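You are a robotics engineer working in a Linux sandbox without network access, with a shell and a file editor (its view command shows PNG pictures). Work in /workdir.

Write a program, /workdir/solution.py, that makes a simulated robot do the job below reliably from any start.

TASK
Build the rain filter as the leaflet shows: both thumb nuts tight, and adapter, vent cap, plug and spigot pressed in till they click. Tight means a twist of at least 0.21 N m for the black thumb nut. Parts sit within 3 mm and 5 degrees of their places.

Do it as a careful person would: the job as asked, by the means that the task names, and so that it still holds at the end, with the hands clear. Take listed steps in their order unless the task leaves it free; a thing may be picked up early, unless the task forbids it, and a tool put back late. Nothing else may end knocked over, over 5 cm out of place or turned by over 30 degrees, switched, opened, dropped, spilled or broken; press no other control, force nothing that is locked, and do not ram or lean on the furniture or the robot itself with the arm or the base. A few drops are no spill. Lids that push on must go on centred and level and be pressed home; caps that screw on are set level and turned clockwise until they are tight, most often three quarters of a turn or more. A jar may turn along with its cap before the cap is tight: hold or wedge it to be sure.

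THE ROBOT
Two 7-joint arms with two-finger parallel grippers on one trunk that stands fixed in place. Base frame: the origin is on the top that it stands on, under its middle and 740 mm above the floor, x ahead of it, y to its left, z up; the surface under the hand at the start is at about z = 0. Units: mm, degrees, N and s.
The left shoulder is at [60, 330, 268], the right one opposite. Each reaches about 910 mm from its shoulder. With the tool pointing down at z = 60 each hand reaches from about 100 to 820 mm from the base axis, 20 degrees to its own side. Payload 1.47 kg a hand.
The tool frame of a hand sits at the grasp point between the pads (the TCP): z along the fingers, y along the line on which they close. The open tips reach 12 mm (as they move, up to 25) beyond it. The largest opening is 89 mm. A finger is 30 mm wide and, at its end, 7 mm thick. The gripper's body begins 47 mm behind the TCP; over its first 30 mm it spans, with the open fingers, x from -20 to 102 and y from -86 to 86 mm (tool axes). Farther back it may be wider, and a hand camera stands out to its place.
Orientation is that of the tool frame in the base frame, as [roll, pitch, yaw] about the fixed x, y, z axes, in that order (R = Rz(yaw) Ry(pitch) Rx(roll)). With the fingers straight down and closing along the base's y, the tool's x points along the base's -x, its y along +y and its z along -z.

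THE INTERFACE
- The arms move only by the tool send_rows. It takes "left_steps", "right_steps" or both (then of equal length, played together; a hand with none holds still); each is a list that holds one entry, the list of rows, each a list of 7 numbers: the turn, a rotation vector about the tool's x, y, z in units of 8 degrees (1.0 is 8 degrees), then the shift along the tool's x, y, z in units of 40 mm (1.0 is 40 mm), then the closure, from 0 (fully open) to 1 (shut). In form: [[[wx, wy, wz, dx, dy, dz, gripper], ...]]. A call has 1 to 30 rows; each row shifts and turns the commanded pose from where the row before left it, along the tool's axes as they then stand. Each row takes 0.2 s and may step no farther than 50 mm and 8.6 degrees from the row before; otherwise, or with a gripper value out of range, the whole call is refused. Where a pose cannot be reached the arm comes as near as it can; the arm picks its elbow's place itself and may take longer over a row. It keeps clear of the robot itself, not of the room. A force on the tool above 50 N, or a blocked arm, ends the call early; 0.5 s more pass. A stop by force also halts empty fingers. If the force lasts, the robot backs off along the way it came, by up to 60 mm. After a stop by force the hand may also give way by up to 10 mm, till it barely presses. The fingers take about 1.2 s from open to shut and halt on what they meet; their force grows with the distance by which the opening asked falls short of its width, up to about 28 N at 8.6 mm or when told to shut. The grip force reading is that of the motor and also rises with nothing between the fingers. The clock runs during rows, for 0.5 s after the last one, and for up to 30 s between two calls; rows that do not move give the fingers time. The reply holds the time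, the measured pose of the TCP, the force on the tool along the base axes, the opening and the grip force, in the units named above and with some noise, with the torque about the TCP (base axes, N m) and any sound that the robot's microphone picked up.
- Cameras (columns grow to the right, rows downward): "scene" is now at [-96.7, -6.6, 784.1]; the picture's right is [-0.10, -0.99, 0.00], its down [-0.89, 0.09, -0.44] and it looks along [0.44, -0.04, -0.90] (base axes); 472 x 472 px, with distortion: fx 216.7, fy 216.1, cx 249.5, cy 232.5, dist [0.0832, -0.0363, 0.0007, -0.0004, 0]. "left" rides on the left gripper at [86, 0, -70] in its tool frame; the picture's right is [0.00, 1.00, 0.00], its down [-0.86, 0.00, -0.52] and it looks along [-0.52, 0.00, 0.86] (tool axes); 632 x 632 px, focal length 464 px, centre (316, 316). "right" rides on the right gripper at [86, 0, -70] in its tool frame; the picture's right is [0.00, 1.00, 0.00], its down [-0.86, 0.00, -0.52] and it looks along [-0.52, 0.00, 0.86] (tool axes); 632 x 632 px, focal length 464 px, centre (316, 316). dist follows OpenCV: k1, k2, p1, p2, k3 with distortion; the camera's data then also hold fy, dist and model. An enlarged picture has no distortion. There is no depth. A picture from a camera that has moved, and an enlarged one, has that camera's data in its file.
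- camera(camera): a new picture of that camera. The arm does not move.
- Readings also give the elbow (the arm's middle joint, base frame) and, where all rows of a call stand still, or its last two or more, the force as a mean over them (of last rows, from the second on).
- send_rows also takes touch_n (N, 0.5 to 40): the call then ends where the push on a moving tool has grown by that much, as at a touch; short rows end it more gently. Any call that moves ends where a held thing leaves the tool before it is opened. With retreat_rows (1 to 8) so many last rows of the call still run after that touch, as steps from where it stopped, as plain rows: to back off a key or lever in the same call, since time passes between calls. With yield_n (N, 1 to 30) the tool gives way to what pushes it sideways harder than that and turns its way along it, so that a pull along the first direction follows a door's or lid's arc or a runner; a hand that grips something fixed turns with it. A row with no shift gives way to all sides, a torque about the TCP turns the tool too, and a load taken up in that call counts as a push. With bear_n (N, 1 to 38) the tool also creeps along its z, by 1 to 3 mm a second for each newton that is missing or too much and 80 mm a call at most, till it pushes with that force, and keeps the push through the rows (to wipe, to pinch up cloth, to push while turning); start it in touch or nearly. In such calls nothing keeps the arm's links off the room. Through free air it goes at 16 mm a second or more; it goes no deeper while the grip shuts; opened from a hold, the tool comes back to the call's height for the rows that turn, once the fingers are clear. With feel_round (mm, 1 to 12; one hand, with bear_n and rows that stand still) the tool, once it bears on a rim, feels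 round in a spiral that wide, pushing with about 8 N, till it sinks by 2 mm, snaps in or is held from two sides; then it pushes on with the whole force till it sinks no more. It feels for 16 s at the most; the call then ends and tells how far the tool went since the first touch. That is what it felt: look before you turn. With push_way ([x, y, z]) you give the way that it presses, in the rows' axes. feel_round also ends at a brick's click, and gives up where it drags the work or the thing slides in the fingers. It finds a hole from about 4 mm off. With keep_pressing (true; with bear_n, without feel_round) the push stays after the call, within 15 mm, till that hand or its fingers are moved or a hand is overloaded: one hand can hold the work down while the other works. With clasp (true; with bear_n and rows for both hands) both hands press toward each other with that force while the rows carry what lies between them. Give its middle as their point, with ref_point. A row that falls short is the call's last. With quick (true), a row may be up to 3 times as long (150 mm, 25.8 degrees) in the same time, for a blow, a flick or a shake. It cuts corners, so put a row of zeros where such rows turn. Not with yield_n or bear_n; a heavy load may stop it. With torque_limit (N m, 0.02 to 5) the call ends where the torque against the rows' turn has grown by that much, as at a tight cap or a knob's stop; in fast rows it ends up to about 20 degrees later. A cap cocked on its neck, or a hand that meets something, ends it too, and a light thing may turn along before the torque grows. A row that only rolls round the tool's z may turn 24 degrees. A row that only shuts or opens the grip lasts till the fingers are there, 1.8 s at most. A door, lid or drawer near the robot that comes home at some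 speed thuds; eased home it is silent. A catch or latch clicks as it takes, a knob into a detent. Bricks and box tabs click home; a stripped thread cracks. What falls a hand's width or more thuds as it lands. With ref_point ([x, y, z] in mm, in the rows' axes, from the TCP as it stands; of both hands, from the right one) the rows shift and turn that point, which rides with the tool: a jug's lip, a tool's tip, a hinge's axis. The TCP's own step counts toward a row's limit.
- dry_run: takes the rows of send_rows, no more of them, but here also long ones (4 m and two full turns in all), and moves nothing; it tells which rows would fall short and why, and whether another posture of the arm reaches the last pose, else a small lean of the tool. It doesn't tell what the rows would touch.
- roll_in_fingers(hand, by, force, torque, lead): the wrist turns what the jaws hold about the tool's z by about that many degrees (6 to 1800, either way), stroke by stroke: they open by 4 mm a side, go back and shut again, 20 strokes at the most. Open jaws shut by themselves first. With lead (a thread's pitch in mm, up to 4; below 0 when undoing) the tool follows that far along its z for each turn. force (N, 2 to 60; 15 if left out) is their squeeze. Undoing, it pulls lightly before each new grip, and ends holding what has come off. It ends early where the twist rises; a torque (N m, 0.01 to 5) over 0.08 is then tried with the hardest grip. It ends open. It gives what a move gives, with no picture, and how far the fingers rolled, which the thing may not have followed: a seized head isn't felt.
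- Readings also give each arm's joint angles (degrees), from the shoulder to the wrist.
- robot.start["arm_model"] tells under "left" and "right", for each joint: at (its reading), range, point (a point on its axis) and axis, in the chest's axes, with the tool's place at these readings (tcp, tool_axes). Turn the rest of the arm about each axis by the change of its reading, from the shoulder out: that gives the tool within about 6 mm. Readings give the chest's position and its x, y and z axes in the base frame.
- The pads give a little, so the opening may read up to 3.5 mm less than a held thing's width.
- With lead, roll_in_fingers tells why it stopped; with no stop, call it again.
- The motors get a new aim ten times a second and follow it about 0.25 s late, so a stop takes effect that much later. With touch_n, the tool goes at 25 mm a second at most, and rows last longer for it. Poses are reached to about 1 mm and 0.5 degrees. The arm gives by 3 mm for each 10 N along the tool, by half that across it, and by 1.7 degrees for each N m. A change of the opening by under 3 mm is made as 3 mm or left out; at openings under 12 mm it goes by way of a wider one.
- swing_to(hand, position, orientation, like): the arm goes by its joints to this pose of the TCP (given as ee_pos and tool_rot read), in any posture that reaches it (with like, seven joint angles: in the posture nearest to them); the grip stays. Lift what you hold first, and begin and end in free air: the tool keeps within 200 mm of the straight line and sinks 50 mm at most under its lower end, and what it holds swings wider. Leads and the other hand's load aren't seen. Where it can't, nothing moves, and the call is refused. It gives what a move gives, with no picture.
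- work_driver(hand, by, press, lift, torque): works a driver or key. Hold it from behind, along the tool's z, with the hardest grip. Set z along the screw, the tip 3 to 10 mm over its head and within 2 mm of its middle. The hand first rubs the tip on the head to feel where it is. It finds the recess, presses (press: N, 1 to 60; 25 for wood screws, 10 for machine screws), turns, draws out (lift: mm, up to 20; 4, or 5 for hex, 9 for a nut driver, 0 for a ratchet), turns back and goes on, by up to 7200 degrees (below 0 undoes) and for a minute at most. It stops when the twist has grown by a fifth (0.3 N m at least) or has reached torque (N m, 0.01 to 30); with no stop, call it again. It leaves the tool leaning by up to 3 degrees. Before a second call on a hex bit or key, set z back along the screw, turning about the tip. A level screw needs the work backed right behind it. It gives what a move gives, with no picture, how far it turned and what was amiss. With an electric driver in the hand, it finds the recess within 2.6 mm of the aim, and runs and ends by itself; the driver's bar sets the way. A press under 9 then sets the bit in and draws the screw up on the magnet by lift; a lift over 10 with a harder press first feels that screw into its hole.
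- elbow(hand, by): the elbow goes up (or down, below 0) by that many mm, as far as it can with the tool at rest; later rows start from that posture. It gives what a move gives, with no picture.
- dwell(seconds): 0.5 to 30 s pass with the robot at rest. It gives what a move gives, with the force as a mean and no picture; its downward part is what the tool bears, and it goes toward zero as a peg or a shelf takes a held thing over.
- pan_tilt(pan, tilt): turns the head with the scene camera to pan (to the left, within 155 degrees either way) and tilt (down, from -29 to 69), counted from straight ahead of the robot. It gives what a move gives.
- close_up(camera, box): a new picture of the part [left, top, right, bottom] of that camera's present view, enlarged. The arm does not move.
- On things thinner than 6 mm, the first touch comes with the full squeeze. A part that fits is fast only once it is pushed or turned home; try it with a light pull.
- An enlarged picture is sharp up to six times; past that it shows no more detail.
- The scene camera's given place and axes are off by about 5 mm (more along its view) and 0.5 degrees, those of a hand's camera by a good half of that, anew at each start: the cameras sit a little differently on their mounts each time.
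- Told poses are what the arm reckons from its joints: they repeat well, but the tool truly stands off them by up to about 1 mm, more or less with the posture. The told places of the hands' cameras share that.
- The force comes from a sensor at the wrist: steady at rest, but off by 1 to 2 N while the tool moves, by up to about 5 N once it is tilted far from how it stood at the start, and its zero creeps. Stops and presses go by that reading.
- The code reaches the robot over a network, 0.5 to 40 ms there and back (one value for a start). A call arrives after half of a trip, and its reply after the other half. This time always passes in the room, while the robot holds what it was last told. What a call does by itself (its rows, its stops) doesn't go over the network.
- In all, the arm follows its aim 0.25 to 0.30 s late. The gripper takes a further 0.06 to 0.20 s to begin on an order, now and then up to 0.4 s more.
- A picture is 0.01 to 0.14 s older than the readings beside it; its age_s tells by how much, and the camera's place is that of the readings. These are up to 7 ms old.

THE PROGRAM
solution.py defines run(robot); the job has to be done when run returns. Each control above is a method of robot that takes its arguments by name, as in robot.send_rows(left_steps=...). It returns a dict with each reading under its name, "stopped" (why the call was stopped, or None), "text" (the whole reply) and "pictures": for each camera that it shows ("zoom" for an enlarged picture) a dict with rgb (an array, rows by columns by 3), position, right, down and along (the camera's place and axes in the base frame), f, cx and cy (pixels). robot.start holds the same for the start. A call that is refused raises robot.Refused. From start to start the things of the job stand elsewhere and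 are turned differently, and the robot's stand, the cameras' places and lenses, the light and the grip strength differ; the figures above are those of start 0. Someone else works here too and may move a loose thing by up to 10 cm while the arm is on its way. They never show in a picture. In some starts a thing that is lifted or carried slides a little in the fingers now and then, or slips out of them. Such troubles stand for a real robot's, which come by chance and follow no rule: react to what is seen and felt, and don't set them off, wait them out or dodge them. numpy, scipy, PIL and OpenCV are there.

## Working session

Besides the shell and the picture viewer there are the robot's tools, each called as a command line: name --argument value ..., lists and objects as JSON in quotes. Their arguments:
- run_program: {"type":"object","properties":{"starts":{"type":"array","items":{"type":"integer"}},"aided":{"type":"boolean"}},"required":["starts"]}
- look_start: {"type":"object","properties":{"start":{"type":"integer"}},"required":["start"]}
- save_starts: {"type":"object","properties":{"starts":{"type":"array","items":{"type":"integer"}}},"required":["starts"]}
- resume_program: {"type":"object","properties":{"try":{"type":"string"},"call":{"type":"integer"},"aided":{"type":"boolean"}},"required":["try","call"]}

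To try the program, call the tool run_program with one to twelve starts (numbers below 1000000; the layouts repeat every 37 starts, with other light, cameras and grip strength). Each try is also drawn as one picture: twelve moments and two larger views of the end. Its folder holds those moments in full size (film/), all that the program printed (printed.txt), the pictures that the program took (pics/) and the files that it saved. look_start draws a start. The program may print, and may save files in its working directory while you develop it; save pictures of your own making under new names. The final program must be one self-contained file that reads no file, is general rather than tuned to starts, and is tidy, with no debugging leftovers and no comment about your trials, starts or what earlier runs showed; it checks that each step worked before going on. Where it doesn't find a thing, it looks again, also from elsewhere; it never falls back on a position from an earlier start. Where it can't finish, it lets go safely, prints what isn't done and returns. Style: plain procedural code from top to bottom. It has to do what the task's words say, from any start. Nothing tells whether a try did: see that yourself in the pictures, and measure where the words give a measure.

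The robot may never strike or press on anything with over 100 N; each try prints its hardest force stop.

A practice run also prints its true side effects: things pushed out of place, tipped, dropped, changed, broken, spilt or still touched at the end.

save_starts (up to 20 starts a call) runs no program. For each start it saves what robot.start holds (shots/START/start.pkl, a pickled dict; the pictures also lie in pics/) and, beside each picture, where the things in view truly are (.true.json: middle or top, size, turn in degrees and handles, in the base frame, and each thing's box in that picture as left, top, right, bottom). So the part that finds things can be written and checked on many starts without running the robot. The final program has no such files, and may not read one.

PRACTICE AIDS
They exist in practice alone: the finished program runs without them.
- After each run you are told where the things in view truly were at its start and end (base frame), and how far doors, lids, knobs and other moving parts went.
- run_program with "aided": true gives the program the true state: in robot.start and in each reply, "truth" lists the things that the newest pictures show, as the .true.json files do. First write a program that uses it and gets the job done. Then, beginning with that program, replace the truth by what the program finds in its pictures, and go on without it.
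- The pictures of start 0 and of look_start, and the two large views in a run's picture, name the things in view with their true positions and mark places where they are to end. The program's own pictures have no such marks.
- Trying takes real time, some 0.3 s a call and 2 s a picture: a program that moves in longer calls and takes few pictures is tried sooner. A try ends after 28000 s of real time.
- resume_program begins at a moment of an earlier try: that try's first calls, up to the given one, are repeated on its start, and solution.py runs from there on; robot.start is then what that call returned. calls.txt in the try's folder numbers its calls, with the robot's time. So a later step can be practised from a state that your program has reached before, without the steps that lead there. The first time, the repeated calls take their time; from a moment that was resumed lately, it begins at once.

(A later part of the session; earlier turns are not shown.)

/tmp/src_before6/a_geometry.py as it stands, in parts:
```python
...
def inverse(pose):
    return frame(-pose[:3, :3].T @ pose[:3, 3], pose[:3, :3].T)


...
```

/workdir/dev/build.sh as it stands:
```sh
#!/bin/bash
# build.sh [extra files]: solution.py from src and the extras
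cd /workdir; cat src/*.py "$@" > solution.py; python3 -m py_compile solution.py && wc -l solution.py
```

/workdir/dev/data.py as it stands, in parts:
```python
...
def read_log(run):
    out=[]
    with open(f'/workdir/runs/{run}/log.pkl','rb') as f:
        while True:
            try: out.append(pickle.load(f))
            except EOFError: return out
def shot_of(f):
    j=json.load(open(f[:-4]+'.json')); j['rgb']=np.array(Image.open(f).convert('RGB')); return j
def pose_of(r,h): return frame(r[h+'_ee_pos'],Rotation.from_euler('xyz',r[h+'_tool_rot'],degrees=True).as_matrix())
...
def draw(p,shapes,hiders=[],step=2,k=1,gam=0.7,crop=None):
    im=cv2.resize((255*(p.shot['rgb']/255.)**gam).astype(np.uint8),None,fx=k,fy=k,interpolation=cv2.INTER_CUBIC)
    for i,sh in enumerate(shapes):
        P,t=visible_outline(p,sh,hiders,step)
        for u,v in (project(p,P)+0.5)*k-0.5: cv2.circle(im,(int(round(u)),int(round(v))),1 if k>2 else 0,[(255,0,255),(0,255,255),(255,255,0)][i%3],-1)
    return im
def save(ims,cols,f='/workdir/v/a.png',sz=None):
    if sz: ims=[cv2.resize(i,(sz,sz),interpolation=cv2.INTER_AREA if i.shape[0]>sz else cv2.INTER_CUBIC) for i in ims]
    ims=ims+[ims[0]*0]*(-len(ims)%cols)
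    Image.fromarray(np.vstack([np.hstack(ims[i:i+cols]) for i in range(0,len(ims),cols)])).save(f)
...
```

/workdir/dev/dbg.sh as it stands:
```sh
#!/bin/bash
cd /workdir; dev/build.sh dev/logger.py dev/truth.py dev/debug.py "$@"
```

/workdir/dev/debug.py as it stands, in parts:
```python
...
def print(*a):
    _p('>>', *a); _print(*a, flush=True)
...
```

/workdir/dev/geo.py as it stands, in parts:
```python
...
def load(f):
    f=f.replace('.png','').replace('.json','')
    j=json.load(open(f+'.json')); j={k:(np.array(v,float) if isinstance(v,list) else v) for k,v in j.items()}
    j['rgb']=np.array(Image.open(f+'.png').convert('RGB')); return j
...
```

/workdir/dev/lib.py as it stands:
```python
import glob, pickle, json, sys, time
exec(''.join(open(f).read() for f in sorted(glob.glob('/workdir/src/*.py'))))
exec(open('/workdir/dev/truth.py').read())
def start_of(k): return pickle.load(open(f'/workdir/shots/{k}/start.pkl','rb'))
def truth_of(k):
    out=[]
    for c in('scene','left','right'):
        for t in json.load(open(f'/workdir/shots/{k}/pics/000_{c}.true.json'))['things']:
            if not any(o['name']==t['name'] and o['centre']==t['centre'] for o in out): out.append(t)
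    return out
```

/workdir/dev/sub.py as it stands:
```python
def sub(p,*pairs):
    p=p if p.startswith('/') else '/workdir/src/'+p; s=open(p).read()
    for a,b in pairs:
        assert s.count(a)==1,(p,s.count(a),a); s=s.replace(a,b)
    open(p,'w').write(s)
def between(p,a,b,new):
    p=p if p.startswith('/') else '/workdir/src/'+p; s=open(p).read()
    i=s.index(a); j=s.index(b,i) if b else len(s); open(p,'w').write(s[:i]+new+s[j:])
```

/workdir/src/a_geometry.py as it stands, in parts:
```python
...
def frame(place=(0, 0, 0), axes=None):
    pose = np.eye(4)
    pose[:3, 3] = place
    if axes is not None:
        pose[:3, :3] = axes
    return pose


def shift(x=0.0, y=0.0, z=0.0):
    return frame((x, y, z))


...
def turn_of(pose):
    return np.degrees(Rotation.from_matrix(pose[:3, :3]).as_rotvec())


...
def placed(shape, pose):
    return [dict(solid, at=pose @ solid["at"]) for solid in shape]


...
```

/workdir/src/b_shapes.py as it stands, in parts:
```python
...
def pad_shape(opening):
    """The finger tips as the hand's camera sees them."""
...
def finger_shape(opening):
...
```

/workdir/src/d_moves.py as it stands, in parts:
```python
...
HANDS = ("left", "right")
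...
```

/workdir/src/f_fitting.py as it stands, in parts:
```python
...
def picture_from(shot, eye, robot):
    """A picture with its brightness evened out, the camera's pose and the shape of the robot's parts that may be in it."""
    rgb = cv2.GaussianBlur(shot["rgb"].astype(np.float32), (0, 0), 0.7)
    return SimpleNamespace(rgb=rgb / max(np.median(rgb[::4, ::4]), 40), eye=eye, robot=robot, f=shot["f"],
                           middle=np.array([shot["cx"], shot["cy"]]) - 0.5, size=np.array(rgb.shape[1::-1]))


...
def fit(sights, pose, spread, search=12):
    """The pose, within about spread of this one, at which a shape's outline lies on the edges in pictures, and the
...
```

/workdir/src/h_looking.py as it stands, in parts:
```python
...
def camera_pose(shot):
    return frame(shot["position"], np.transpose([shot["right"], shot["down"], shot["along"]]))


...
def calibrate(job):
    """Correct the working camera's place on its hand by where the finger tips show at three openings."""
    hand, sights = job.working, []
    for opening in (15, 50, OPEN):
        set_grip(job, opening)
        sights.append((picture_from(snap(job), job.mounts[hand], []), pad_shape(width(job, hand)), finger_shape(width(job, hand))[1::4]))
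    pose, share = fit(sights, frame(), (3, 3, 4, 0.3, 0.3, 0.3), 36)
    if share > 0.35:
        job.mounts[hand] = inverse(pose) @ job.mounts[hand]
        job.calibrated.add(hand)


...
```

```bash
cd /workdir && grep -n "MOUNT weir" -A48 runs/026_start65/debug.txt; grep -n "MOUNT weir" -A40 runs/026_start52/debug.txt
```

```text
45:[121 166s] == MOUNT weir plate
46-[121 166s]   plan weir plate right lean 0 span 6 open 28 cost 3.3 staged False 0.2s
47-[126 172s]   find weir plate n=1 0.64 0.1s at [364.  200.2  44. ] err [-1.   0.2 -0. ] tilt 0/0
48-[128 173s]   find weir plate n=2 0.66 0.2s at [363.9 200.1  43.9] err [-1.1  0.1 -0.1] tilt 0/0
49-[130 177s]   feel short -0.4 F [ 0.5  0.2 -0.1] 
50-[133 180s]   !! take: the hand was stopped: stopped in row 5 (right hand): the held thing left the tool; the commanded pose is now the measured one
51-[133 180s] >> weir plate: the hand was stopped: stopped in row 5 (right hand): the held thing left the tool; the commanded pose is now the measured one
52-[134 181s]   search weir plate
53-[141 190s]   find weir plate n=2 0.68 0.3s at [363.5 199.5  43.9] err [-2.5 -0.5 -0.1] tilt 0/0
54-[141 190s]   plan weir plate right lean 0 span 6 open 28 cost 3.6 staged False 0.2s
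55-[146 198s]   find weir plate n=1 0.58 0.1s at [363.5 200.3  43.9] err [-2.5  0.3 -0.1] tilt 0/0
56-[148 200s]   find weir plate n=2 0.63 0.2s at [363.8 200.4  43.9] err [-2.2  0.4 -0.1] tilt 1/0
57-[153 206s]   feel short 0.1 F [ 0.2  0.1 -0.1] 
58-[156 209s]   took w=6.1 at [364.1 200.4 113.9] err [-1.9  0.4 -0.1] tilt 1/0
59-[159 214s]   hold [0.6 1.  0.6] at [258.2 -40.8 155.3] err [-0.8  0.2 -0.7] tilt 1/1
60-[159 214s]   housing 0.76 [259.1 -60.4  -0. ] -0.17
61-[161 215s]   hold [0.7 0.  0. ] at [259.3 -39.8 137.8] err [-1.7  0.2 -1.2] tilt 0/0
62-[161 215s]   housing 0.75 [259.  -60.4  -0. ] -0.17
63-[167 223s]   feel short -0.4 F [ 0.7 -0.1 -0.8] 
64-[168 229s]   feel short 3.5 F [ 0.5 -0.4  0.2] 
65-[171 231s]   housing 0.71 [259.  -60.3  -0. ] -0.18
66-[171 231s]   seat [0.5 0.2 0.1] at [259.1 -40.3  56. ] err [-0.9 -0.3 -0. ] tilt 0/0
67-[171 231s] == MOUNT coarse screen
68-[171 231s]   plan coarse screen right lean 0 span 6 open 28 cost 2.9 staged False 0.2s
69-[174 234s]   find coarse screen n=1 0.93 0.1s at [364.1 158.2  43.9] err [-0.9  0.2 -0.1] tilt 0/0
70-[176 235s]   find coarse screen n=2 0.88 0.2s at [364.  158.2  43.9] err [-1.   0.2 -0.1] tilt 0/0
71-[178 239s]   feel short -0.2 F [ 0.6  0.  -0.3] 
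72-[181 242s]   took w=6.1 at [365.  157.6 114.7] err [ 0.  -0.4 -0.3] tilt 0/0
73-[186 247s]   hold [0.5 0.1 0.1] at [258.5 -70.2 155.9] err [ 0.5 -0.2  0.9] tilt 0/1
74-[186 247s]   housing 0.76 [259.  -60.3  -0. ] -0.18
75-[188 249s]   hold [0.5 0.1 0.1] at [258.6 -70.2 137.9] err [ 0.6 -0.2 -0.1] tilt 0/0
76-[188 249s]   housing 0.74 [259.1 -60.2  -0. ] -0.18
77-[198 261s]   feel short 4.6 F [ 1.7  0.1 -0.7] 
78-[203 267s]   feel short 0.3 F [ 0.4  0.  -0.4] 
79-[204 272s]   feel short 4.6 F [0.4 0.  0.5] 
80-[207 275s]   housing 0.74 [259.1 -60.2  -0. ] -0.18
81-[207 275s]   seat [0.8 0.2 0.1] at [259.1 -70.2  56. ] err [-0.9 -0.2 -0. ] tilt 0/0
82-[207 275s] == MOUNT fine screen
83-[207 275s]   plan fine screen right lean 0 span 6 open 28 cost 3.0 staged False 0.2s
84-[211 279s]   find fine screen n=1 0.73 0.1s at [364.  242.2  43.9] err [-1.   0.2 -0.1] tilt 0/0
85-[214 282s]   find fine screen n=2 0.72 0.2s at [363.9 242.2  43.9] err [-1.1  0.2 -0.1] tilt 0/0
86-[215 284s]   feel short -0.5 F [ 0.5 -0.2 -0.2] 
87-[218 287s]   took w=6.1 at [365.3 241.5 113.3] err [ 0.3 -0.5 -0.7] tilt 1/0
88-[225 295s]   !! check_hold: it has slid in the fingers
89-[225 295s]   !! put: it has slid in the fingers
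90-[225 295s] >> fine screen: it has slid in the fingers
91-[229 302s]   hold [0.8 0.1 0.1] at [ 259.3 -100.4  155.4] err [-0.7 -0.4 -0.6] tilt 0/0
92-[229 302s]   housing 0.75 [259.3 -60.2  -0. ] -0.16
93-[233 306s]   hold [0.8 0.  0. ] at [ 260.1 -100.6  138. ] err [ 0.1  0.4 -1. ] tilt 0/0
45:[133 202s] == MOUNT weir plate
46-[133 202s]   plan weir plate left lean 0 span 6 open 28 cost 3.0 staged False 0.1s
47-[141 209s]   find weir plate n=1 0.58 0.1s at [364.9 300.4  43.9] err [-0.1  0.4 -0.1] tilt 0/0
48-[146 214s]   find weir plate n=2 0.56 0.2s at [364.9 300.5  43.9] err [-0.1  0.5 -0.1] tilt 0/0
49-[151 221s]   feel short -0.4 F [0.  0.  0.2] 
50-[154 224s]   took w=5.9 at [364.3 300.5 114.3] err [-0.7  0.5  4.3] tilt 1/1
51-[157 226s]   !! check_hold: it has slid in the fingers
52-[157 226s]   !! put: it has slid in the fingers
53-[157 226s] >> weir plate: it has slid in the fingers
54-[160 232s]   hold [0.5 0.2 0.2] at [260.4  60.5 156.1] err [-0.6  0.5  1.1] tilt 0/0
55-[160 232s]   housing 0.71 [259.9  40.2  -0. ] 0.11
56-[163 234s]   hold [0.4 1.5 1.4] at [257.7  60.3 138.1] err [-1.3  1.3  1.1] tilt 2/0
57-[163 234s]   housing 0.68 [259.9  40.3  -0. ] 0.13
58-[173 246s]   feel short 9.8 F [-0.1  0.1  0.8] 
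59-[175 248s]   feel short 9.6 F [0.  0.  0.7] 
60-[177 251s]   feel short 9.4 F [0.  0.2 0.7] 
61-[180 255s]   feel short 9.4 F [-0.1  0.2  0.7] 
62-[183 260s]   feel short 0.1 F [ 0.  -0.1 -0.1] 
63-[184 264s]   feel short 24.3 F [ 2.1 -0.1 -1.4] 
64-[184 264s]   !! put: it does not go in
65-[184 264s] >> weir plate: it does not go in
66-[188 270s]   hold [0.6 2.1 1.5] at [258.3  60.5 154.6] err [ 0.3  0.5 -0.4] tilt 1/2
67-[188 270s]   housing 0.78 [259.9  40.5  -0. ] 0.12
68-[190 272s]   hold [0.6 0.2 0.1] at [259.4  60.8 137.8] err [-0.6  0.8 -0.2] tilt 0/1
69-[190 272s]   housing 0.77 [259.9  40.6  -0. ] 0.13
70-[194 278s]   feel short -0.4 F [-0.1  0.  -0.1] 
71-[195 283s]   feel short 3.5 F [0.  0.1 0.9] 
72-[198 285s]   housing 0.75 [259.8  40.8  -0. ] 0.15
73-[198 285s]   seat [0.6 0.4 0.3] at [259.8  60.8  56. ] err [-0.2  0.8 -0. ] tilt 0/0
74-[198 285s] == MOUNT coarse screen
75-[198 285s]   plan coarse screen left lean 0 span 6 open 28 cost 2.7 staged False 0.1s
76-[202 289s]   find coarse screen n=1 0.84 0.1s at [364.7 258.3  43.9] err [-0.3  0.3 -0.1] tilt 0/0
77-[205 292s]   find coarse screen n=2 0.79 0.2s at [364.8 258.4  43.9] err [-0.2  0.4 -0.1] tilt 0/0
78-[206 294s]   feel short 0.0 F [-0.1  0.1  0.3] 
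79-[209 297s]   took w=5.9 at [365.1 258.7 113.9] err [ 0.1  0.7 -0.1] tilt 1/0
80-[212 300s]   hold [0.5 1.  0.6] at [259.2  30.8 155.3] err [ 0.2  0.8 -0.7] tilt 1/0
81-[212 300s]   housing 0.78 [259.9  41.   -0. ] 0.17
82-[214 301s]   hold [0.6 0.1 0. ] at [260.1  31.8 137.7] err [ 0.1  0.8 -0.3] tilt 0/0
83-[214 301s]   housing 0.79 [259.9  41.   -0. ] 0.18
84-[223 312s]   feel short -0.2 F [-0.1 -0.5  0.2] 
85-[224 317s]   feel short 3.6 F [-0.1  0.   0.5] 
```

```bash
cd /workdir && sed -n 1,76p runs/026_start57/debug.txt; ls runs/026_start57/pics | head -30
```

```text
[11 17s]   calibrated right True [ 87.9   4.5 -70.7]
[27 38s]   calibrated left True [ 81.9  -0.2 -66.5]
[33 43s]   fixture housing 0.60 4.6s (array([ 261.9, -159.6,   -0. ]), np.float64(0.4))
[33 43s]   fixture lid 0.47 0.5s (array([ 390.3, -159.1,   50. ]), np.float64(0.2))
[33 43s]   fixture rack 0.77 0.4s (array([364.9, 100.3,   0. ]), np.float64(0.2))
[33 43s]   fixture board 0.44 0.5s (array([ 307.4, -429.5,   -0. ]), np.float64(0.1))
[33 43s]   fixture leaflet 0.64 0.8s (array([ 507.6, -181.8,   -0. ]), np.float64(-5.8))
[64 90s]   find ball n=9 0.88 0.5s at [ 384.1 -546.9   18. ] err [ 0.1  0.1 -0. ] tilt 0/0
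[64 90s]   find basket n=9 0.67 5.8s at [ 137.2 -177.1   36. ] err [ 0.2 -0.1 -0. ] tilt 0/0
[64 90s]   find coarse screen n=9 0.94 0.6s at [364.9  58.4  44.1] err [-0.1  0.4  0.1] tilt 0/0
[64 90s]   find fine screen n=9 0.65 0.5s at [364.7 142.6  44. ] err [-0.3  0.6  0. ] tilt 0/0
[64 90s]   find weir plate n=9 0.52 0.7s at [364.7 100.6  44. ] err [-0.3  0.6  0. ] tilt 0/0
[64 90s]   find plug n=9 0.57 1.5s at [ 240.3 -392.3   20.9] err [-2.7 -0.3 -4.1] tilt 90/90
[64 90s]   find spigot n=9 0.57 2.4s at [ 268.3 -421.1   20.9] err [ 0.3 -0.1 -0.1] tilt 90/90
[64 90s]   find first nut n=9 0.68 5.9s at [ 431.6 -351.4    8. ] err [-0.4 -0.4  0. ] tilt 0/0
[64 90s]   find second nut n=9 0.44 12.0s at [ 335.7 -454.4   16. ] err [-0.3 -0.4  0. ] tilt 0/0
[64 90s]   find adapter n=9 0.74 2.3s at [165.1 103.   21.5] err [ 0.1  0.  -0.5] tilt 0/0
[64 90s]   find vent cap n=9 0.66 1.0s at [ 295.5 -386.5   17.5] err [-0.5 -0.5 -0.5] tilt 0/0
[64 90s] == MOUNT basket
[64 90s]   plan basket left lean 0 span 56 open 78 cost 4.7 staged False 0.8s
[73 136s]   find basket n=1 0.76 0.1s at [ 137.3 -177.3   36. ] err [ 0.3 -0.3  0. ] tilt 0/0
[76 138s]   find basket n=2 0.79 0.2s at [ 137.1 -177.2   36.1] err [ 0.1 -0.2  0.1] tilt 0/0
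[81 145s]   feel short 0.5 F [ 0.3 -0.5  0.3] 
[84 148s]   took w=55.3 at [ 137.1 -177.4  106. ] err [0.1 0.6 0. ] tilt 0/0
[87 150s]   hold [0.7 0.  0.1] at [261.5 -88.1 141.3] err [ 0.5 -0.1  0.3] tilt 0/0
[87 150s]   housing 0.82 [ 261.5 -159.8   -0. ] 0.33
[89 153s]   hold [0.7 0.  0. ] at [259.7 -88.1  77.1] err [-0.3 -0.1  0.1] tilt 0/0
[89 153s]   housing 0.72 [ 261.3 -159.8   -0. ] 0.31
[95 161s]   feel short 3.9 F [ 0.3 -0.3  0.5] 
[98 163s]   housing 0.65 [ 261.1 -159.8   -0. ] 0.30
[98 163s]   seat [0.8 0.7 0.1] at [260.7 -87.8  56. ] err [ 0.7 -0.8 -0. ] tilt 0/0
[98 163s] == MOUNT ball
[98 163s]   plan ball right lean 0 span 36 open 58 cost 4.8 staged False 1.0s
[109 183s]   find ball n=1 0.54 0.0s at [ 383.7 -546.9   12.5] err [-0.3  0.1 -5.5] tilt 4/0
[109 183s]   !! take: it lies otherwise than it seemed to
[109 183s] >> ball: it lies otherwise than it seemed to
[109 183s]   plan ball right lean 0 span 36 open 58 cost 4.0 staged False 0.9s
[115 192s]   find ball n=1 0.50 0.0s at [ 384.1 -546.5   12.4] err [ 0.1  0.5 -5.6] tilt 4/0
[117 193s]   find ball n=2 0.41 0.9s at [ 384.  -546.4   12.3] err [-0.   0.6 -5.7] tilt 4/0
[122 200s]   feel short -1.0 F [0.3 0.6 0.4] 
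[125 204s]   took w=35.6 at [ 383.5 -545.5   82.2] err [-0.5  0.5 -5.8] tilt 4/0
[128 207s]   hold [0.7 0.1 0. ] at [ 261.2 -241.4  127.1] err [ 0.2 -1.4 -5.9] tilt 16/14
[128 207s]   housing 0.35 [ 261.4 -159.8   -0. ] 0.29
[130 209s]   hold [0.7 0.  0. ] at [ 262.6 -242.2   71.5] err [-0.4 -2.2 -5.5] tilt 16/14
[130 209s]   housing 0.29 [ 261.8 -159.7   -0. ] 0.29
[136 216s]   feel short 0.2 F [-0.2  0.5  0.1] 
[139 218s]   housing 0.37 [ 262.1 -159.7   -0. ] 0.27
[139 218s]   seat [0.5 1.  0. ] at [ 262.5 -241.6   38. ] err [ 3.5  1.4 -0. ] tilt 16/21
[139 218s] == MOUNT weir plate
[139 218s]   plan weir plate right lean 0 span 6 open 28 cost 3.5 staged False 0.2s
[144 224s]   find weir plate n=1 0.53 0.4s at [366.   99.2  44. ] err [ 1.  -0.8  0. ] tilt 0/0
[149 228s]   find weir plate n=2 0.45 0.2s at [366.9  99.2  44. ] err [ 1.9 -0.8 -0. ] tilt 0/0
[154 235s]   feel short -0.4 F [ 0.3  0.6 -0.2] 
[157 238s]   took w=5.9 at [367.5  99.5 114.8] err [ 2.5 -0.5 -0.2] tilt 0/0
[160 241s]   !! check_hold: it has slid in the fingers
[160 241s]   !! put: it has slid in the fingers
[160 241s] >> weir plate: it has slid in the fingers
[165 249s]   hold [0.5 0.1 0.2] at [ 262.4 -139.7  155.4] err [-1.6  0.3 -3.6] tilt 0/0
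[165 249s]   housing 0.27 [ 262.2 -159.5   -0. ] 0.26
[167 250s]   hold [0.5 0.  0.1] at [ 262.5 -139.3  138.1] err [-1.5 -0.3 -3.9] tilt 0/0
[167 250s]   housing 0.26 [ 262.3 -159.5   -0. ] 0.25
[175 260s]   feel short 6.8 F [0.2 0.  0.9] 
[178 265s]   feel short 6.4 F [0.2 0.2 0.8] 
[183 271s]   feel short 6.3 F [0.1 0.3 0.5] 
[188 277s]   feel short 6.4 F [0.4 0.4 0.6] 
[193 283s]   feel short -0.0 F [ 0.2  0.4 -0.2] 
[194 288s]   feel short 0.6 F [ 0.2 -0.6  1.4] 
[197 291s]   housing 0.29 [ 262.3 -159.6   -0. ] 0.23
[197 291s]   seat [0.6 0.8 0.2] at [ 262.2 -139.6   56. ] err [ 1.2 -0.6 -0. ] tilt 0/0
[197 291s] == MOUNT coarse screen
[197 291s]   plan coarse screen right lean 0 span 6 open 28 cost 3.6 staged False 0.2s
[201 298s]   find coarse screen n=1 0.77 0.1s at [366.3  57.3  44. ] err [ 1.3 -0.7  0. ] tilt 0/0
[203 299s]   find coarse screen n=2 0.55 0.2s at [370.2  57.3  44. ] err [ 5.2 -0.7 -0. ] tilt 0/0
[206 303s]   feel short -0.5 F [ 0.2  0.3 -0.1] 
[209 306s]   took w=5.9 at [372.   57.3 114.3] err [ 7.  -0.7 -0.7] tilt 4/0
[213 311s]   !! check_hold: it has slid in the fingers
000_left.json
000_left.png
000_right.json
000_right.png
000_scene.json
000_scene.png
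009_right.json
009_right.png
011_right.json
011_right.png
014_right.json
014_right.png
016_right.json
016_right.png
019_right.json
019_right.png
029_left.json
029_left.png
031_left.json
031_left.png
033_left.json
033_left.png
035_left.json
035_left.png
040_left.json
040_left.png
044_left.json
044_left.png
047_left.json
047_left.png
```

```bash
cd /workdir && cat dev/data.py; python dev/calls.py 026_start57 1 14; grep -h calibrated runs/02[46]_*/debug.txt | sed 's/.*calibrated//' | tr '\n' ';'
```

```text
exec(open('/workdir/dev/lib.py').read())
from PIL import Image
import os
def read_log(run):
    out=[]
    with open(f'/workdir/runs/{run}/log.pkl','rb') as f:
        while True:
            try: out.append(pickle.load(f))
            except EOFError: return out
def shot_of(f):
    j=json.load(open(f[:-4]+'.json')); j['rgb']=np.array(Image.open(f).convert('RGB')); return j
def pose_of(r,h): return frame(r[h+'_ee_pos'],Rotation.from_euler('xyz',r[h+'_tool_rot'],degrees=True).as_matrix())
NOM=frame((86,0,-70),turn(y=-31)[:3,:3]@turn(z=90)[:3,:3])
def load_run(run):
    log=read_log(run); fs=sorted(f for f in glob.glob(f'/workdir/runs/{run}/pics/*.png') if not os.path.basename(f).startswith('000'))
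    st=log[0][3]; told={h:inverse(pose_of(st,h))@camera_pose(json.load(open(f'/workdir/runs/{run}/pics/000_{h}.json'))) for h in HANDS}
    shots=[];now=st;T={}
    for n,name,a,r in log:
        for t in r.get('truth',[]): T.setdefault((t['name'],tuple(np.round(np.array(t['centre'])/8))if 'nut' in t['name'] else 0),t)
        if name=='camera':
            f=fs[len(shots)]; h=a['camera']; s=shot_of(f); s.update(file=f,hand=h,opening=now[h+'_grip_width'],tool=pose_of(now,h),ctool=camera_pose(s)@inverse(NOM),truth=r.get('truth'),n=n,now=now); shots.append(s)
        elif 'time_s' in r and 'left_ee_pos' in r: now=r
    return SimpleNamespace(start=st,told=told,shots=shots,things=list(T.values()),log=log,run=run)
def pic_of(s,mount):
    p=picture_from(s,s['tool'],mount,s['opening']); p.shot=s; return p
def draw(p,shapes,hiders=[],step=2,k=1,gam=0.7,crop=None):
    im=cv2.resize((255*(p.shot['rgb']/255.)**gam).astype(np.uint8),None,fx=k,fy=k,interpolation=cv2.INTER_CUBIC)
    for i,sh in enumerate(shapes):
        P,t=visible_outline(p,sh,hiders,step)
        for u,v in (project(p,P)+0.5)*k-0.5: cv2.circle(im,(int(round(u)),int(round(v))),1 if k>2 else 0,[(255,0,255),(0,255,255),(255,255,0)][i%3],-1)
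    return im
def save(ims,cols,f='/workdir/v/a.png',sz=None):
    if sz: ims=[cv2.resize(i,(sz,sz),interpolation=cv2.INTER_AREA if i.shape[0]>sz else cv2.INTER_CUBIC) for i in ims]
    ims=ims+[ims[0]*0]*(-len(ims)%cols)
    Image.fromarray(np.vstack([np.hstack(ims[i:i+cols]) for i in range(0,len(ims),cols)])).save(f)
SURVEYS=[f'014_start{k}' for k in(3,7,14,16,19,25,27,29,31,34,4,13)]
def fingers_of(p): return placed(finger_shape(p.opening),p.tool)
def pic_of(s,mount,arms=None):
    rob=[]
    if arms:
        for h in HANDS: rob+=[ball(r,frame(p)) for r,p,l in zip(arms[h]['ball_radius'],link_balls(arms[h],s['now'][h+'_joint angles'])[0],arms[h]['ball_link']) if l<4]
    p=picture_from(s,s['tool']@mount,placed(finger_shape(s['opening']),s['tool'])+rob); p.shot=s; p.tool=s['tool']; p.opening=s['opening']; return p
def err(n,a,b):
    c=np.array([0,0,MID.get(n,0)]); d=carry(a,c)-carry(b,c); t=np.degrees(np.arccos(np.clip(a[:3,2]@b[:3,2],-1,1)))
    y=heading((inverse(b)@a)[:3,0]); y=(y+90)%180-90 if n in('adapter',*SLOTS,'lid','housing','leaflet') else 0
    return f'd={np.round(d,1)} tilt={0 if n=="ball" else t:.0f} yaw={y:.1f}'
1 2 l swing_to  | [556.3 383.  351.3] F [0.4 0.  0. ] T [0.0, 0.06, 0.0] w 88.7 0.0  
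2 4 l swing_to  | [329.2 698.9 370.6] F [-0.2 -0.3  0.2] T [0.06, -0.03, 0.0] w 88.7 0.0  
3 6 l swing_to  | [-25.4 732.4 385. ] F [-0.2  0.2 -0.2] T [-0.03, -0.02, -0.02] w 88.7 0.0  
4 9 l swing_to  | [-258.2  514.2  392.1] F [0.1 0.1 0.1] T [0.0, 0.03, 0.0] w 88.7 0.0  
5 12 r swing_to  | [ 274.6 -449.   464.1] F [0.  0.1 0. ] T [-0.02, -0.01, 0.0] w 88.7 0.0  
6 14 r 1r [0. 0. 0.] [0. 0. 0.] g15  | [ 274.6 -449.4  464. ] F [-0.1  0.1 -0.1] T [-0.01, -0.02, -0.01] w 15.1 0.1  
7 camera
8 16 r 1r [0. 0. 0.] [0. 0. 0.] g50  | [ 274.6 -449.4  463.9] F [-0.1  0.1 -0.1] T [-0.03, -0.02, -0.02] w 50.4 0.0  
9 camera
10 17 r 1r [0. 0. 0.] [0. 0. 0.] g89  | [ 274.6 -449.4  463.9] F [-0.1  0.1 -0.1] T [0.0, -0.03, 0.0] w 88.7 0.0  
11 camera
12 18 r 1r [0. 0. 0.] [0. 0. 0.] g89  | [ 274.6 -449.4  463.9] F [-0.1  0.1 -0. ] T [0.01, -0.04, 0.0] w 88.7 0.0  
13 camera
14 20 r swing_to  | [ 325.4 -206.1  462.2] F [0.  0.3 0. ] T [-0.03, 0.0, 0.0] w 88.7 0.2  
 right True [ 84.2   1.2 -65.3]; left True [ 82.9   1.1 -67.7]; right True [ 84.6   1.2 -73.2]; left True [ 86.9  -2.7 -74.1]; right True [ 83.2   1.3 -67.2]; left True [ 82.4  -1.7 -64.7]; right True [ 83.4  -0.  -63.7]; left True [ 85.5  -0.4 -69.4]; right True [ 86.   -1.6 -69.8]; left True [ 85.   -2.4 -65.7]; right True [ 86.4  -1.  -69.1]; left True [ 86.    1.7 -68.2]; right True [ 86.5   0.4 -73.6]; left True [ 84.5   0.4 -73.3]; right True [ 84.4   2.1 -63.6]; left True [ 84.7  -0.9 -66.2]; right True [ 90.6  -0.2 -76.1]; left True [ 86.5  -1.6 -71.8]; right True [ 90.7   0.9 -70.8]; left True [ 79.9  -1.5 -63.5]; right True [ 83.8   2.5 -69.2]; left True [ 81.7  -2.2 -64. ]; right True [ 83.4  -1.6 -67.9]; left True [ 85.8   0.1 -70.3]; right True [ 85.1  -0.8 -73.1]; left True [ 85.3   2.8 -68.6]; right True [ 82.7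   2.  -65.9]; left True [ 87.4   0.8 -73.5]; right True [ 86.3  -0.4 -70.1]; left True [ 81.9   0.5 -64.8]; right True [ 88.1  -0.2 -72.8]; left True [ 82.3   1.  -64.8]; right True [ 88.4   2.4 -71. ]; left True [ 86.9  -0.4 -71.2]; right True [ 87.9   4.5 -70.7]; left True [ 81.9  -0.2 -66.5]; right True [ 86.6  -1.9 -70.8]; left True [ 86.9   1.3 -72. ]; right True [ 86.4   3.3 -67.2]; left True [ 85.6   2.2 -70. ]; right True [ 90.2   1.3 -69.6]; left True [ 84.2  -1.3 -63. ]; right True [ 84.7  -1.3 -70.6]; left False [ 86.    0.3 -71. ]; left False [ 86.    0.3 -71. ]; left False [ 86.    0.3 -71. ]; left True [ 83.3   0.9 -63.1]; right True [ 92.2   0.9 -75.2]; left True [ 90.4  -1.2 -70. ]; right True [ 86.8   2.8 -74.7]; left True [ 85.2  -1.2 -70.1];
```

```bash
cd /workdir && cat > dev/t52.py <<'E'
exec(open('/workdir/dev/states.py').read())
def cal_sets(run):
    log=read_log(run); fs=sorted((f for f in glob.glob(f'/workdir/runs/{run}/pics/*.png') if not os.path.basename(f).startswith('000')),key=lambda f:int(os.path.basename(f).split('_')[0]))
    st=log[0][3]; told={h:inverse(pose_of(st,h))@camera_pose(json.load(open(f'/workdir/runs/{run}/pics/000_{h}.json'))) for h in HANDS}
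    cams=[];now=st
    for n,name,a,r in log:
        if name=='camera': cams.append((a['camera'],now[a['camera']+'_grip_width'],fs[len(cams)]))
        elif 'left_ee_pos' in r: now=r
        if n>140: break
    return [(c[0],told[c[0]],cams[i:i+3]) for i,c in enumerate(cams[:-2]) if abs(c[1]-15)<1 and abs(cams[i+1][1]-50)<1.5 and cams[i+2][1]>87]
def sights_of(told,cams):
    out=[]
    for h,w,f in cams:
        s=shot_of(f); p=picture_from(s,told,[]); p.shot=s; out.append((p,pad_shape(w),finger_shape(w)[1::4]))
    return out
if __name__=='__main__':
    h,told,cams=cal_sets('026_start57')[0]; S=sights_of(told,cams)
    pose,share=fit(S,frame(),(3,3,4,.3,.3,.3),36); print(pose[:3,3],turn_of(pose),share)
    for z in range(-10,11,2):
        p2,s2=fit(S,shift(*pose[:2,3],z),(2,2,1,.3,.3,.3),12); print(z,p2[:3,3],turn_of(p2),round(s2,2))
    save([draw(p,[placed(sh,pose)],hd,1,2)[500:1264] for p,sh,hd in S],1)
E
OMP_NUM_THREADS=1 python dev/t52.py
```

```text
[-1.9 -4.1  1.3] [ 0.  -0.  -0.1] 0.36127734505222947
-10 [-1.9 -4.1 -9.7] [ 0.  -0.  -0.1] 0.26
-8 [-2.  -4.1 -8.1] [ 0.  -0.  -0.1] 0.29
-6 [-1.9 -4.1 -6. ] [ 0.  -0.  -0.1] 0.28
-4 [-1.9 -4.1 -3.8] [ 0.  -0.  -0.1] 0.3
-2 [-1.9 -4.1 -1.5] [-0.   0.  -0.1] 0.34
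0 [-1.9 -4.1  0.5] [-0.  -0.  -0.1] 0.37
2 [-2.  -4.1  2. ] [-0.  -0.  -0.1] 0.38
4 [-2.  -4.1  4.1] [-0.  -0.  -0.1] 0.4
6 [-2.  -4.1  7.2] [-0.1 -0.  -0.1] 0.61
8 [-2.  -4.1  7.3] [-0.1 -0.  -0.2] 0.61
10 [-2.  -4.1  9.7] [ 0.1 -0.  -0.1] 0.4
```

View /workdir/v/a.png

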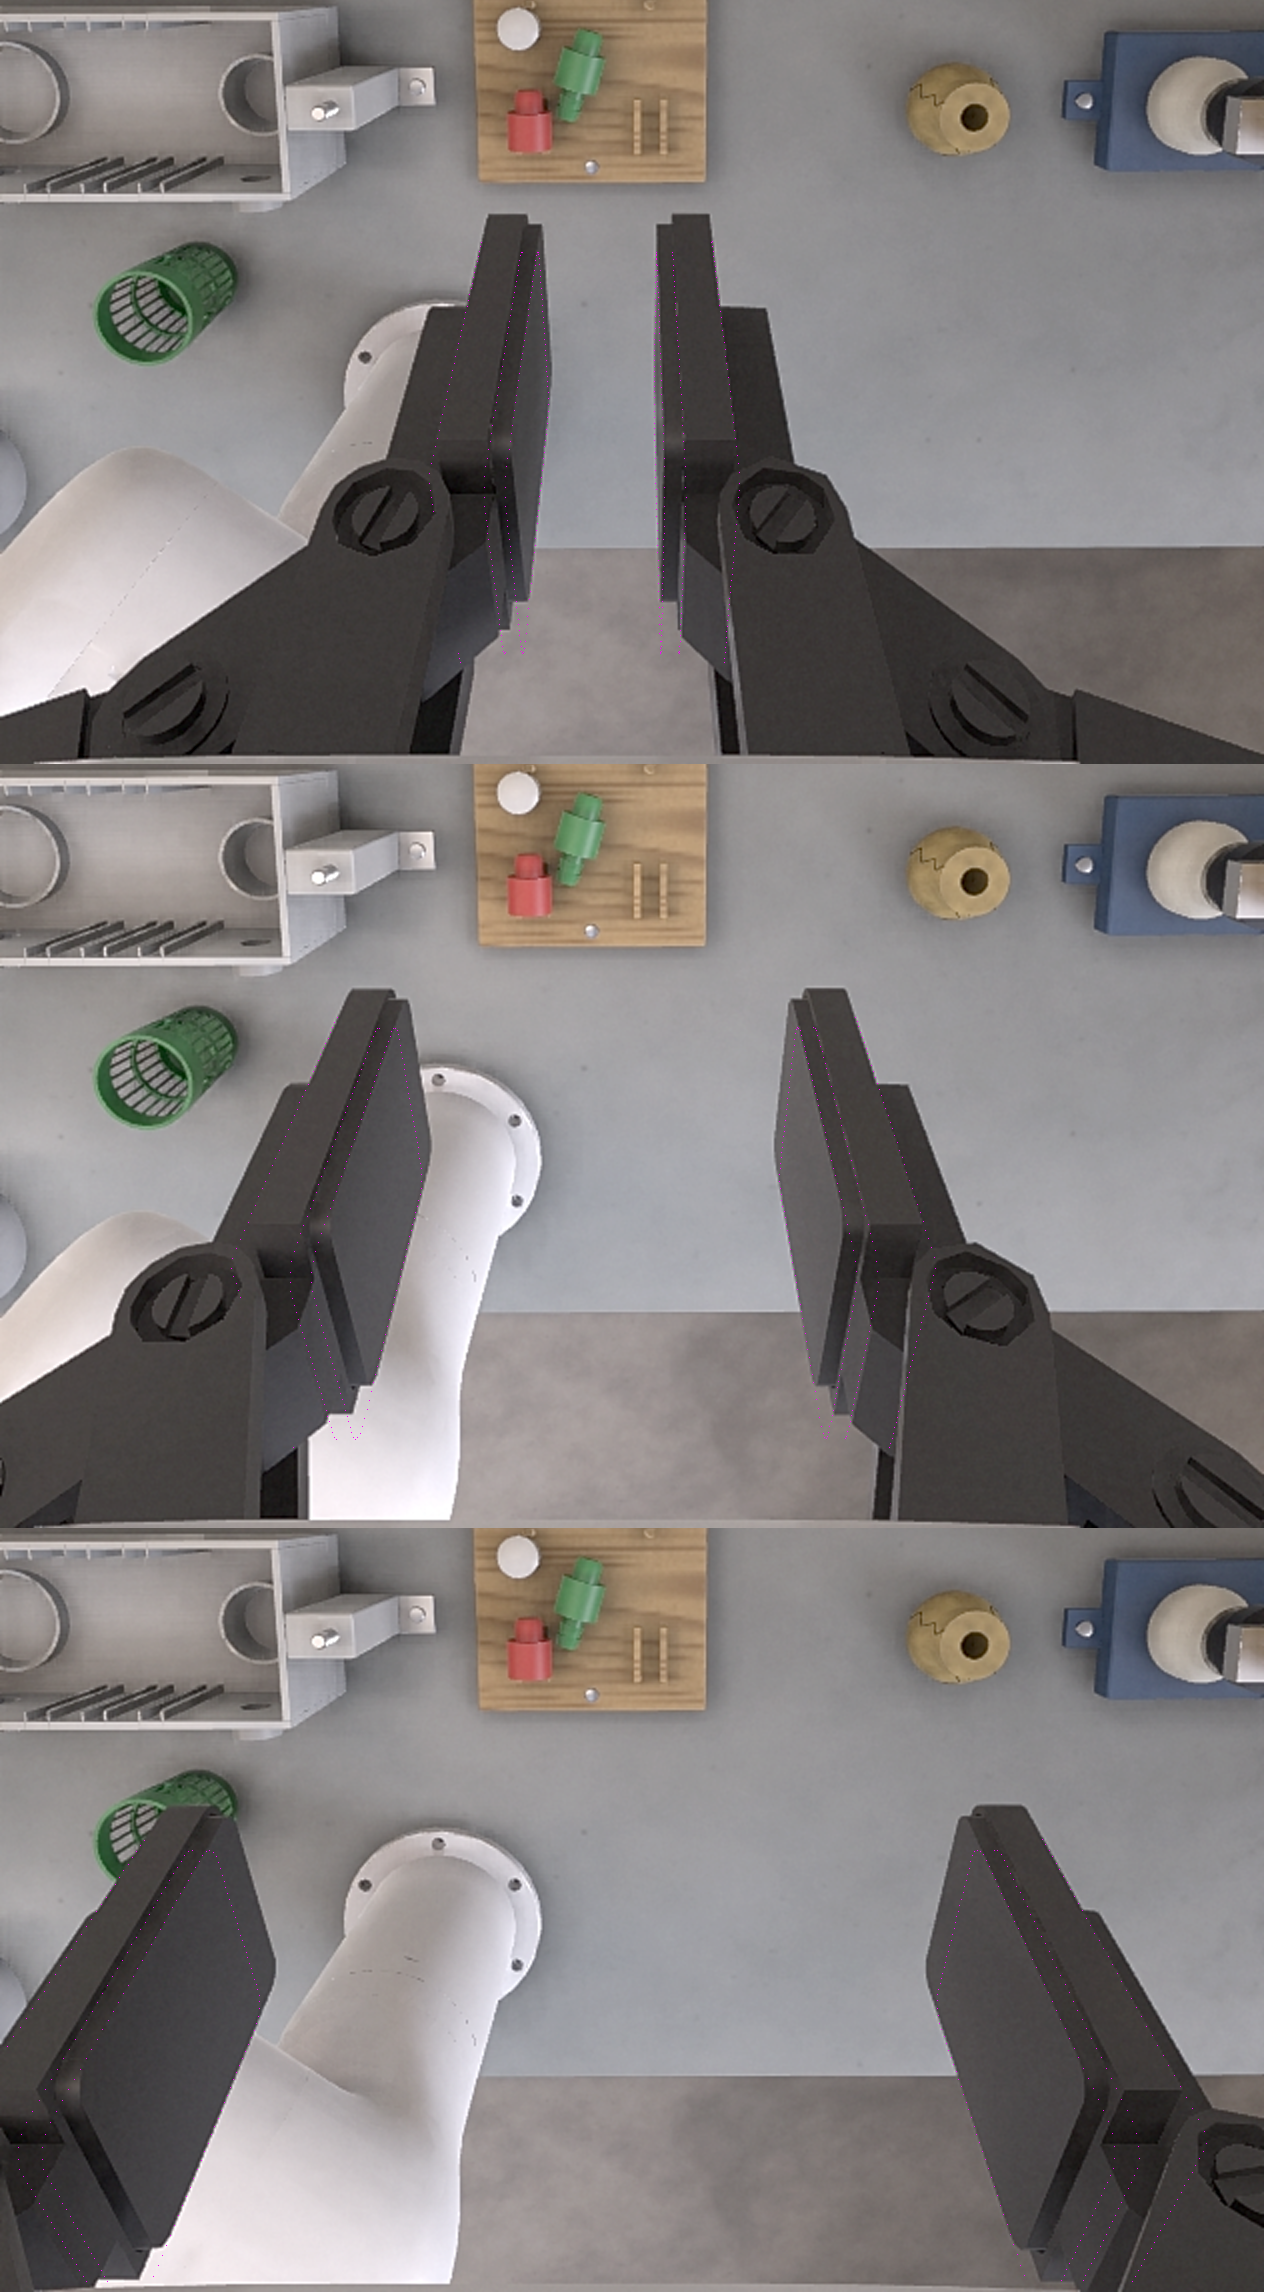

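```bash
cd /workdir && cat > dev/t53.py <<'E'
__name__='x'
exec(open('/workdir/dev/t52.py').read())
k=int(sys.argv[1])
runs=sorted(os.path.basename(r) for r in glob.glob('/workdir/runs/0[12]*_start*') if os.path.exists(r+'/log.pkl') and int(os.path.basename(r)[:3])>=14)
seen=set()
for run in runs[k::2]:
    if run[4:] in seen: continue
    try: sets=cal_sets(run)
    except Exception as e: continue
    for h,told,cams in sets:
        seen.add(run[4:])
        S=sights_of(told,cams); t=time.time()
        pose,share=fit(S,frame(),(3,3,4,.3,.3,.3),36)
        many=[fit(S,shift(*pose[:2,3],z),(2,2,2,.3,.3,.3),16) for z in range(-12,13,3)]
        p2,s2=max(many,key=lambda m:m[1])
        print(run,h,pose[:3,3],round(share,2),'|',p2[:3,3],round(s2,2),'n good',sum(m[1]>s2-0.04 for m in many),f'{time.time()-t:.1f}s','<<<' if np.abs(p2-pose).max()>0.5 else '',flush=True)
E
(OMP_NUM_THREADS=1 python dev/t53.py 0 > /tmp/a0 &  OMP_NUM_THREADS=1 python dev/t53.py 1 > /tmp/a1; wait); cat /tmp/a0 /tmp/a1 | wc -l;  cat /tmp/a0 /tmp/a1 | grep '<<<'; cat /tmp/a0 /tmp/a1 | sed 's/.*| //' | tr -d '[]' | sort -k4 -n | head -12; cat /tmp/a0 /tmp/a1 | sed 's/.*| //' | tr -d '[]' | python -c "
import sys,numpy as np
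a=np.array([l.split()[:4] for l in sys.stdin],float); print(a.mean(0),a.std(0),a.min(0),a.max(0))"
```

```text
101
026_start57 right [-1.9 -4.1  1.3] 0.36 | [-2.  -4.1  7.3] 0.61 n good 3 1.0s <<<
026_start63 left [ 2.9 -0.4 -1.8] 0.29 | [ 2.9 -0.4 -8.3] 0.49 n good 3 1.0s <<<
026_start63 left [ 2.9 -0.4 -1.4] 0.31 | [ 3.  -0.4 -8.5] 0.5 n good 3 1.2s <<<
026_start63 left [ 2.8 -0.4 -1.4] 0.34 | [ 2.9 -0.4 -8.2] 0.53 n good 3 1.0s <<<
016_start0 left [-1.8 -2.5  5.3] 0.41 | [-1.9 -2.5  6.4] 0.51 n good 3 1.5s <<<
 3.2 -1.4 -6.7 0.46 n good 3 1.2s 
 3.2  1.8 -6.7 0.47 n good 3 1.5s 
 4.7 -1.2 -5.8 0.47 n good 3 1.1s 
 4.9 -0.1 -2.  0.47 n good 3 1.0s 
-0.5  1.5  1.2 0.47 n good 3 1.2s 
 4.9 -0.1 -2.  0.48 n good 3 1.2s 
 0.6 -0.7 -4.7 0.49 n good 2 1.8s 
 2.9 -0.4 -8.3 0.49 n good 3 1.0s <<<
 3.3  1.9 -1.3 0.49 n good 2 1.1s 
 0.1 -2.1  5.4 0.5 n good 3 1.0s 
 0.6 -3.5 -2.5 0.5 n good 3 1.0s 
 3.  -0.4 -8.5 0.5 n good 3 1.2s <<<
[ 0.42673267 -0.02079208 -0.88316832  0.5439604 ] [2.71759544 1.61957804 3.91025737 0.03791808] [-5.6  -4.1  -8.5   0.46] [6.7  4.3  7.3  0.65]
```

```bash
cd /workdir && cat > /tmp/e.py <<'E'
exec(open('dev/sub.py').read())
sub('h_looking.py',
("""    pose, share = fit(sights, frame(), (3, 3, 4, 0.3, 0.3, 0.3), 36)
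    if share > 0.35:
""","""    rough = fit(sights, frame(), (3, 3, 4, 0.3, 0.3, 0.3), 36)[0]
    pose, share = max((fit(sights, shift(*rough[:2, 3], along), (2, 2, 2, 0.3, 0.3, 0.3), 16) for along in range(-15, 16, 3)),
                      key=lambda found: found[1])
    if share > 0.42:
"""))
E
python /tmp/e.py; dev/dbg.sh; grep -n "suit" -B12 runs/026_start59/debug.txt | head -60; grep -c . runs/026_start6[05]/debug.txt
```

```text
1871 solution.py
158-[466 717s]   housing 0.35 [259.6  40.3  -0. ] -0.13
159-[472 724s]   feel short 25.4 F [-0.9 -0.5  0.3] 
160-[473 735s]   !! put: it does not go in
161-[473 735s] >> adapter: it does not go in
162-[478 742s]   hold [0.4 0.6 0.6] at [260.1 110.  153.7] err [ 0.1  0.  -0.3] tilt 1/1
163-[478 742s]   housing 0.30 [259.3  40.3  -0. ] -0.14
164-[482 748s]   !! put: the hand fell short
165-[482 748s] >> adapter: the hand fell short
166-[487 756s]   hold [0.1 0.  0. ] at [259.7 106.6 141.9] err [  2.7   0.6 -22.1] tilt 0/14
167-[487 756s]   housing 0.32 [259.4  40.4  -0. ] -0.22
168-[488 759s]   !! put: the hand was stopped: stopped in row 5 (left hand): the force on the tool passed its limit at 50 N (the readings are from after the stop); the commanded pose is now the measured one
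169-[488 759s] >> adapter: the hand was stopped: stopped in row 5 (left hand): the force on the tool passed its limit at 50 N (the readings are from after the stop); the commanded pose is now the measured one
170:[489 761s]   !! put: this grip does not suit its place
171:[489 761s] >> adapter: this grip does not suit its place
runs/026_start60/debug.txt:212
runs/026_start65/debug.txt:284
```

run_program --starts '[57,63]' --aided true

```text
start 57: the program ran to its end; ended at 934 s after 619 calls; force stops 0; side effects: none; picture: runs/027_start57/film.png
truly, at the start (base frame, mm): weir plate middle [365.0, 100.0, 44.0], turned -90.0 degrees; coarse screen middle [365.0, 58.0, 44.0], turned -90.0 degrees; fine screen middle [365.0, 142.0, 44.0], turned -90.0 degrees; leaf basket middle [137.0, -177.0, 36.0], turned -37.0 degrees; float ball middle [384.0, -547.0, 18.0], turned 76.0 degrees; filter lid middle [390.0, -160.0, 64.0], turned -90.0 degrees; black thumb nut middle [432.0, -351.0, 8.0], turned 103.0 degrees; black thumb nut middle [336.0, -454.0, 16.0], turned -107.0 degrees; downspout adapter middle [165.0, 103.0, 22.0], turned 82.0 degrees; vent cap middle [296.0, -386.0, 18.0], turned -178.0 degrees; hose spigot middle [268.0, -421.0, 21.0], turned 74.0 degrees; brass thumb nut middle [250.0, -785.0, 113.0], turned -90.0 degrees; filter leaflet middle [603.0, -183.0, 133.0], turned -96.0 degrees; steel roller middle [250.0, -785.0, 78.0], turned 90.0 degrees; tie bar middle [250.0, -870.0, 99.0], turned -90.0 degrees; steel roller middle [250.0, -870.0, 78.0], turned 90.0 degrees
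truly, at the end (base frame, mm): leaf basket middle [260.0, -89.0, 56.0], turned -22.0 degrees; filter lid middle [260.0, -161.0, 109.0], turned -90.0 degrees; black thumb nut middle [260.0, -22.0, 108.0], turned 117.0 degrees; black thumb nut middle [260.0, -298.0, 108.0], turned -133.0 degrees; downspout adapter middle [259.0, -89.0, 124.0], turned 90.0 degrees; vent cap middle [260.0, -243.0, 110.0], turned -146.0 degrees; drain plug middle [194.0, -88.0, 42.0], turned -90.0 degrees; hose spigot middle [185.0, -242.0, 60.0], turned 90.0 degrees
the rain filter is built

start 63: the program ran to its end; ended at 908 s after 593 calls; force stops 0; side effects: none; picture: runs/027_start63/film.png
truly, at the start (base frame, mm): weir plate middle [365.0, 300.0, 44.0], turned -90.0 degrees; coarse screen middle [365.0, 258.0, 44.0], turned -90.0 degrees; fine screen middle [365.0, 342.0, 44.0], turned -90.0 degrees; leaf basket middle [239.0, 294.0, 36.0], turned -103.0 degrees; float ball middle [445.0, -109.0, 18.0], turned 94.0 degrees; filter lid middle [390.0, 40.0, 64.0], turned -90.0 degrees; black thumb nut middle [135.0, -233.0, 8.0], turned -5.0 degrees; black thumb nut middle [196.0, -85.0, 8.0], turned 35.0 degrees; downspout adapter middle [140.0, 14.0, 22.0], turned 45.0 degrees; vent cap middle [464.0, 141.0, 10.0], turned 58.0 degrees; drain plug middle [303.0, -216.0, 21.0], turned -92.0 degrees; hose spigot middle [233.0, -264.0, 25.0], turned -90.0 degrees; filter leaflet middle [614.0, -56.0, 133.0], turned -92.0 degrees; folded crew t-shirt middle [358.0, 588.0, 29.0], turned -89.0 degrees
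truly, at the end (base frame, mm): leaf basket middle [260.0, 112.0, 56.0], turned -135.0 degrees; filter lid middle [260.0, 39.0, 109.0], turned -90.0 degrees; black thumb nut middle [260.0, 178.0, 108.0], turned -124.0 degrees; black thumb nut middle [260.0, -98.0, 108.0], turned 69.0 degrees; downspout adapter middle [259.0, 111.0, 124.0], turned 91.0 degrees; vent cap middle [260.0, -43.0, 110.0], turned -2.0 degrees; drain plug middle [194.0, 112.0, 42.0], turned -90.0 degrees; hose spigot middle [185.0, -42.0, 60.0], turned -90.0 degrees
the rain filter is built
```

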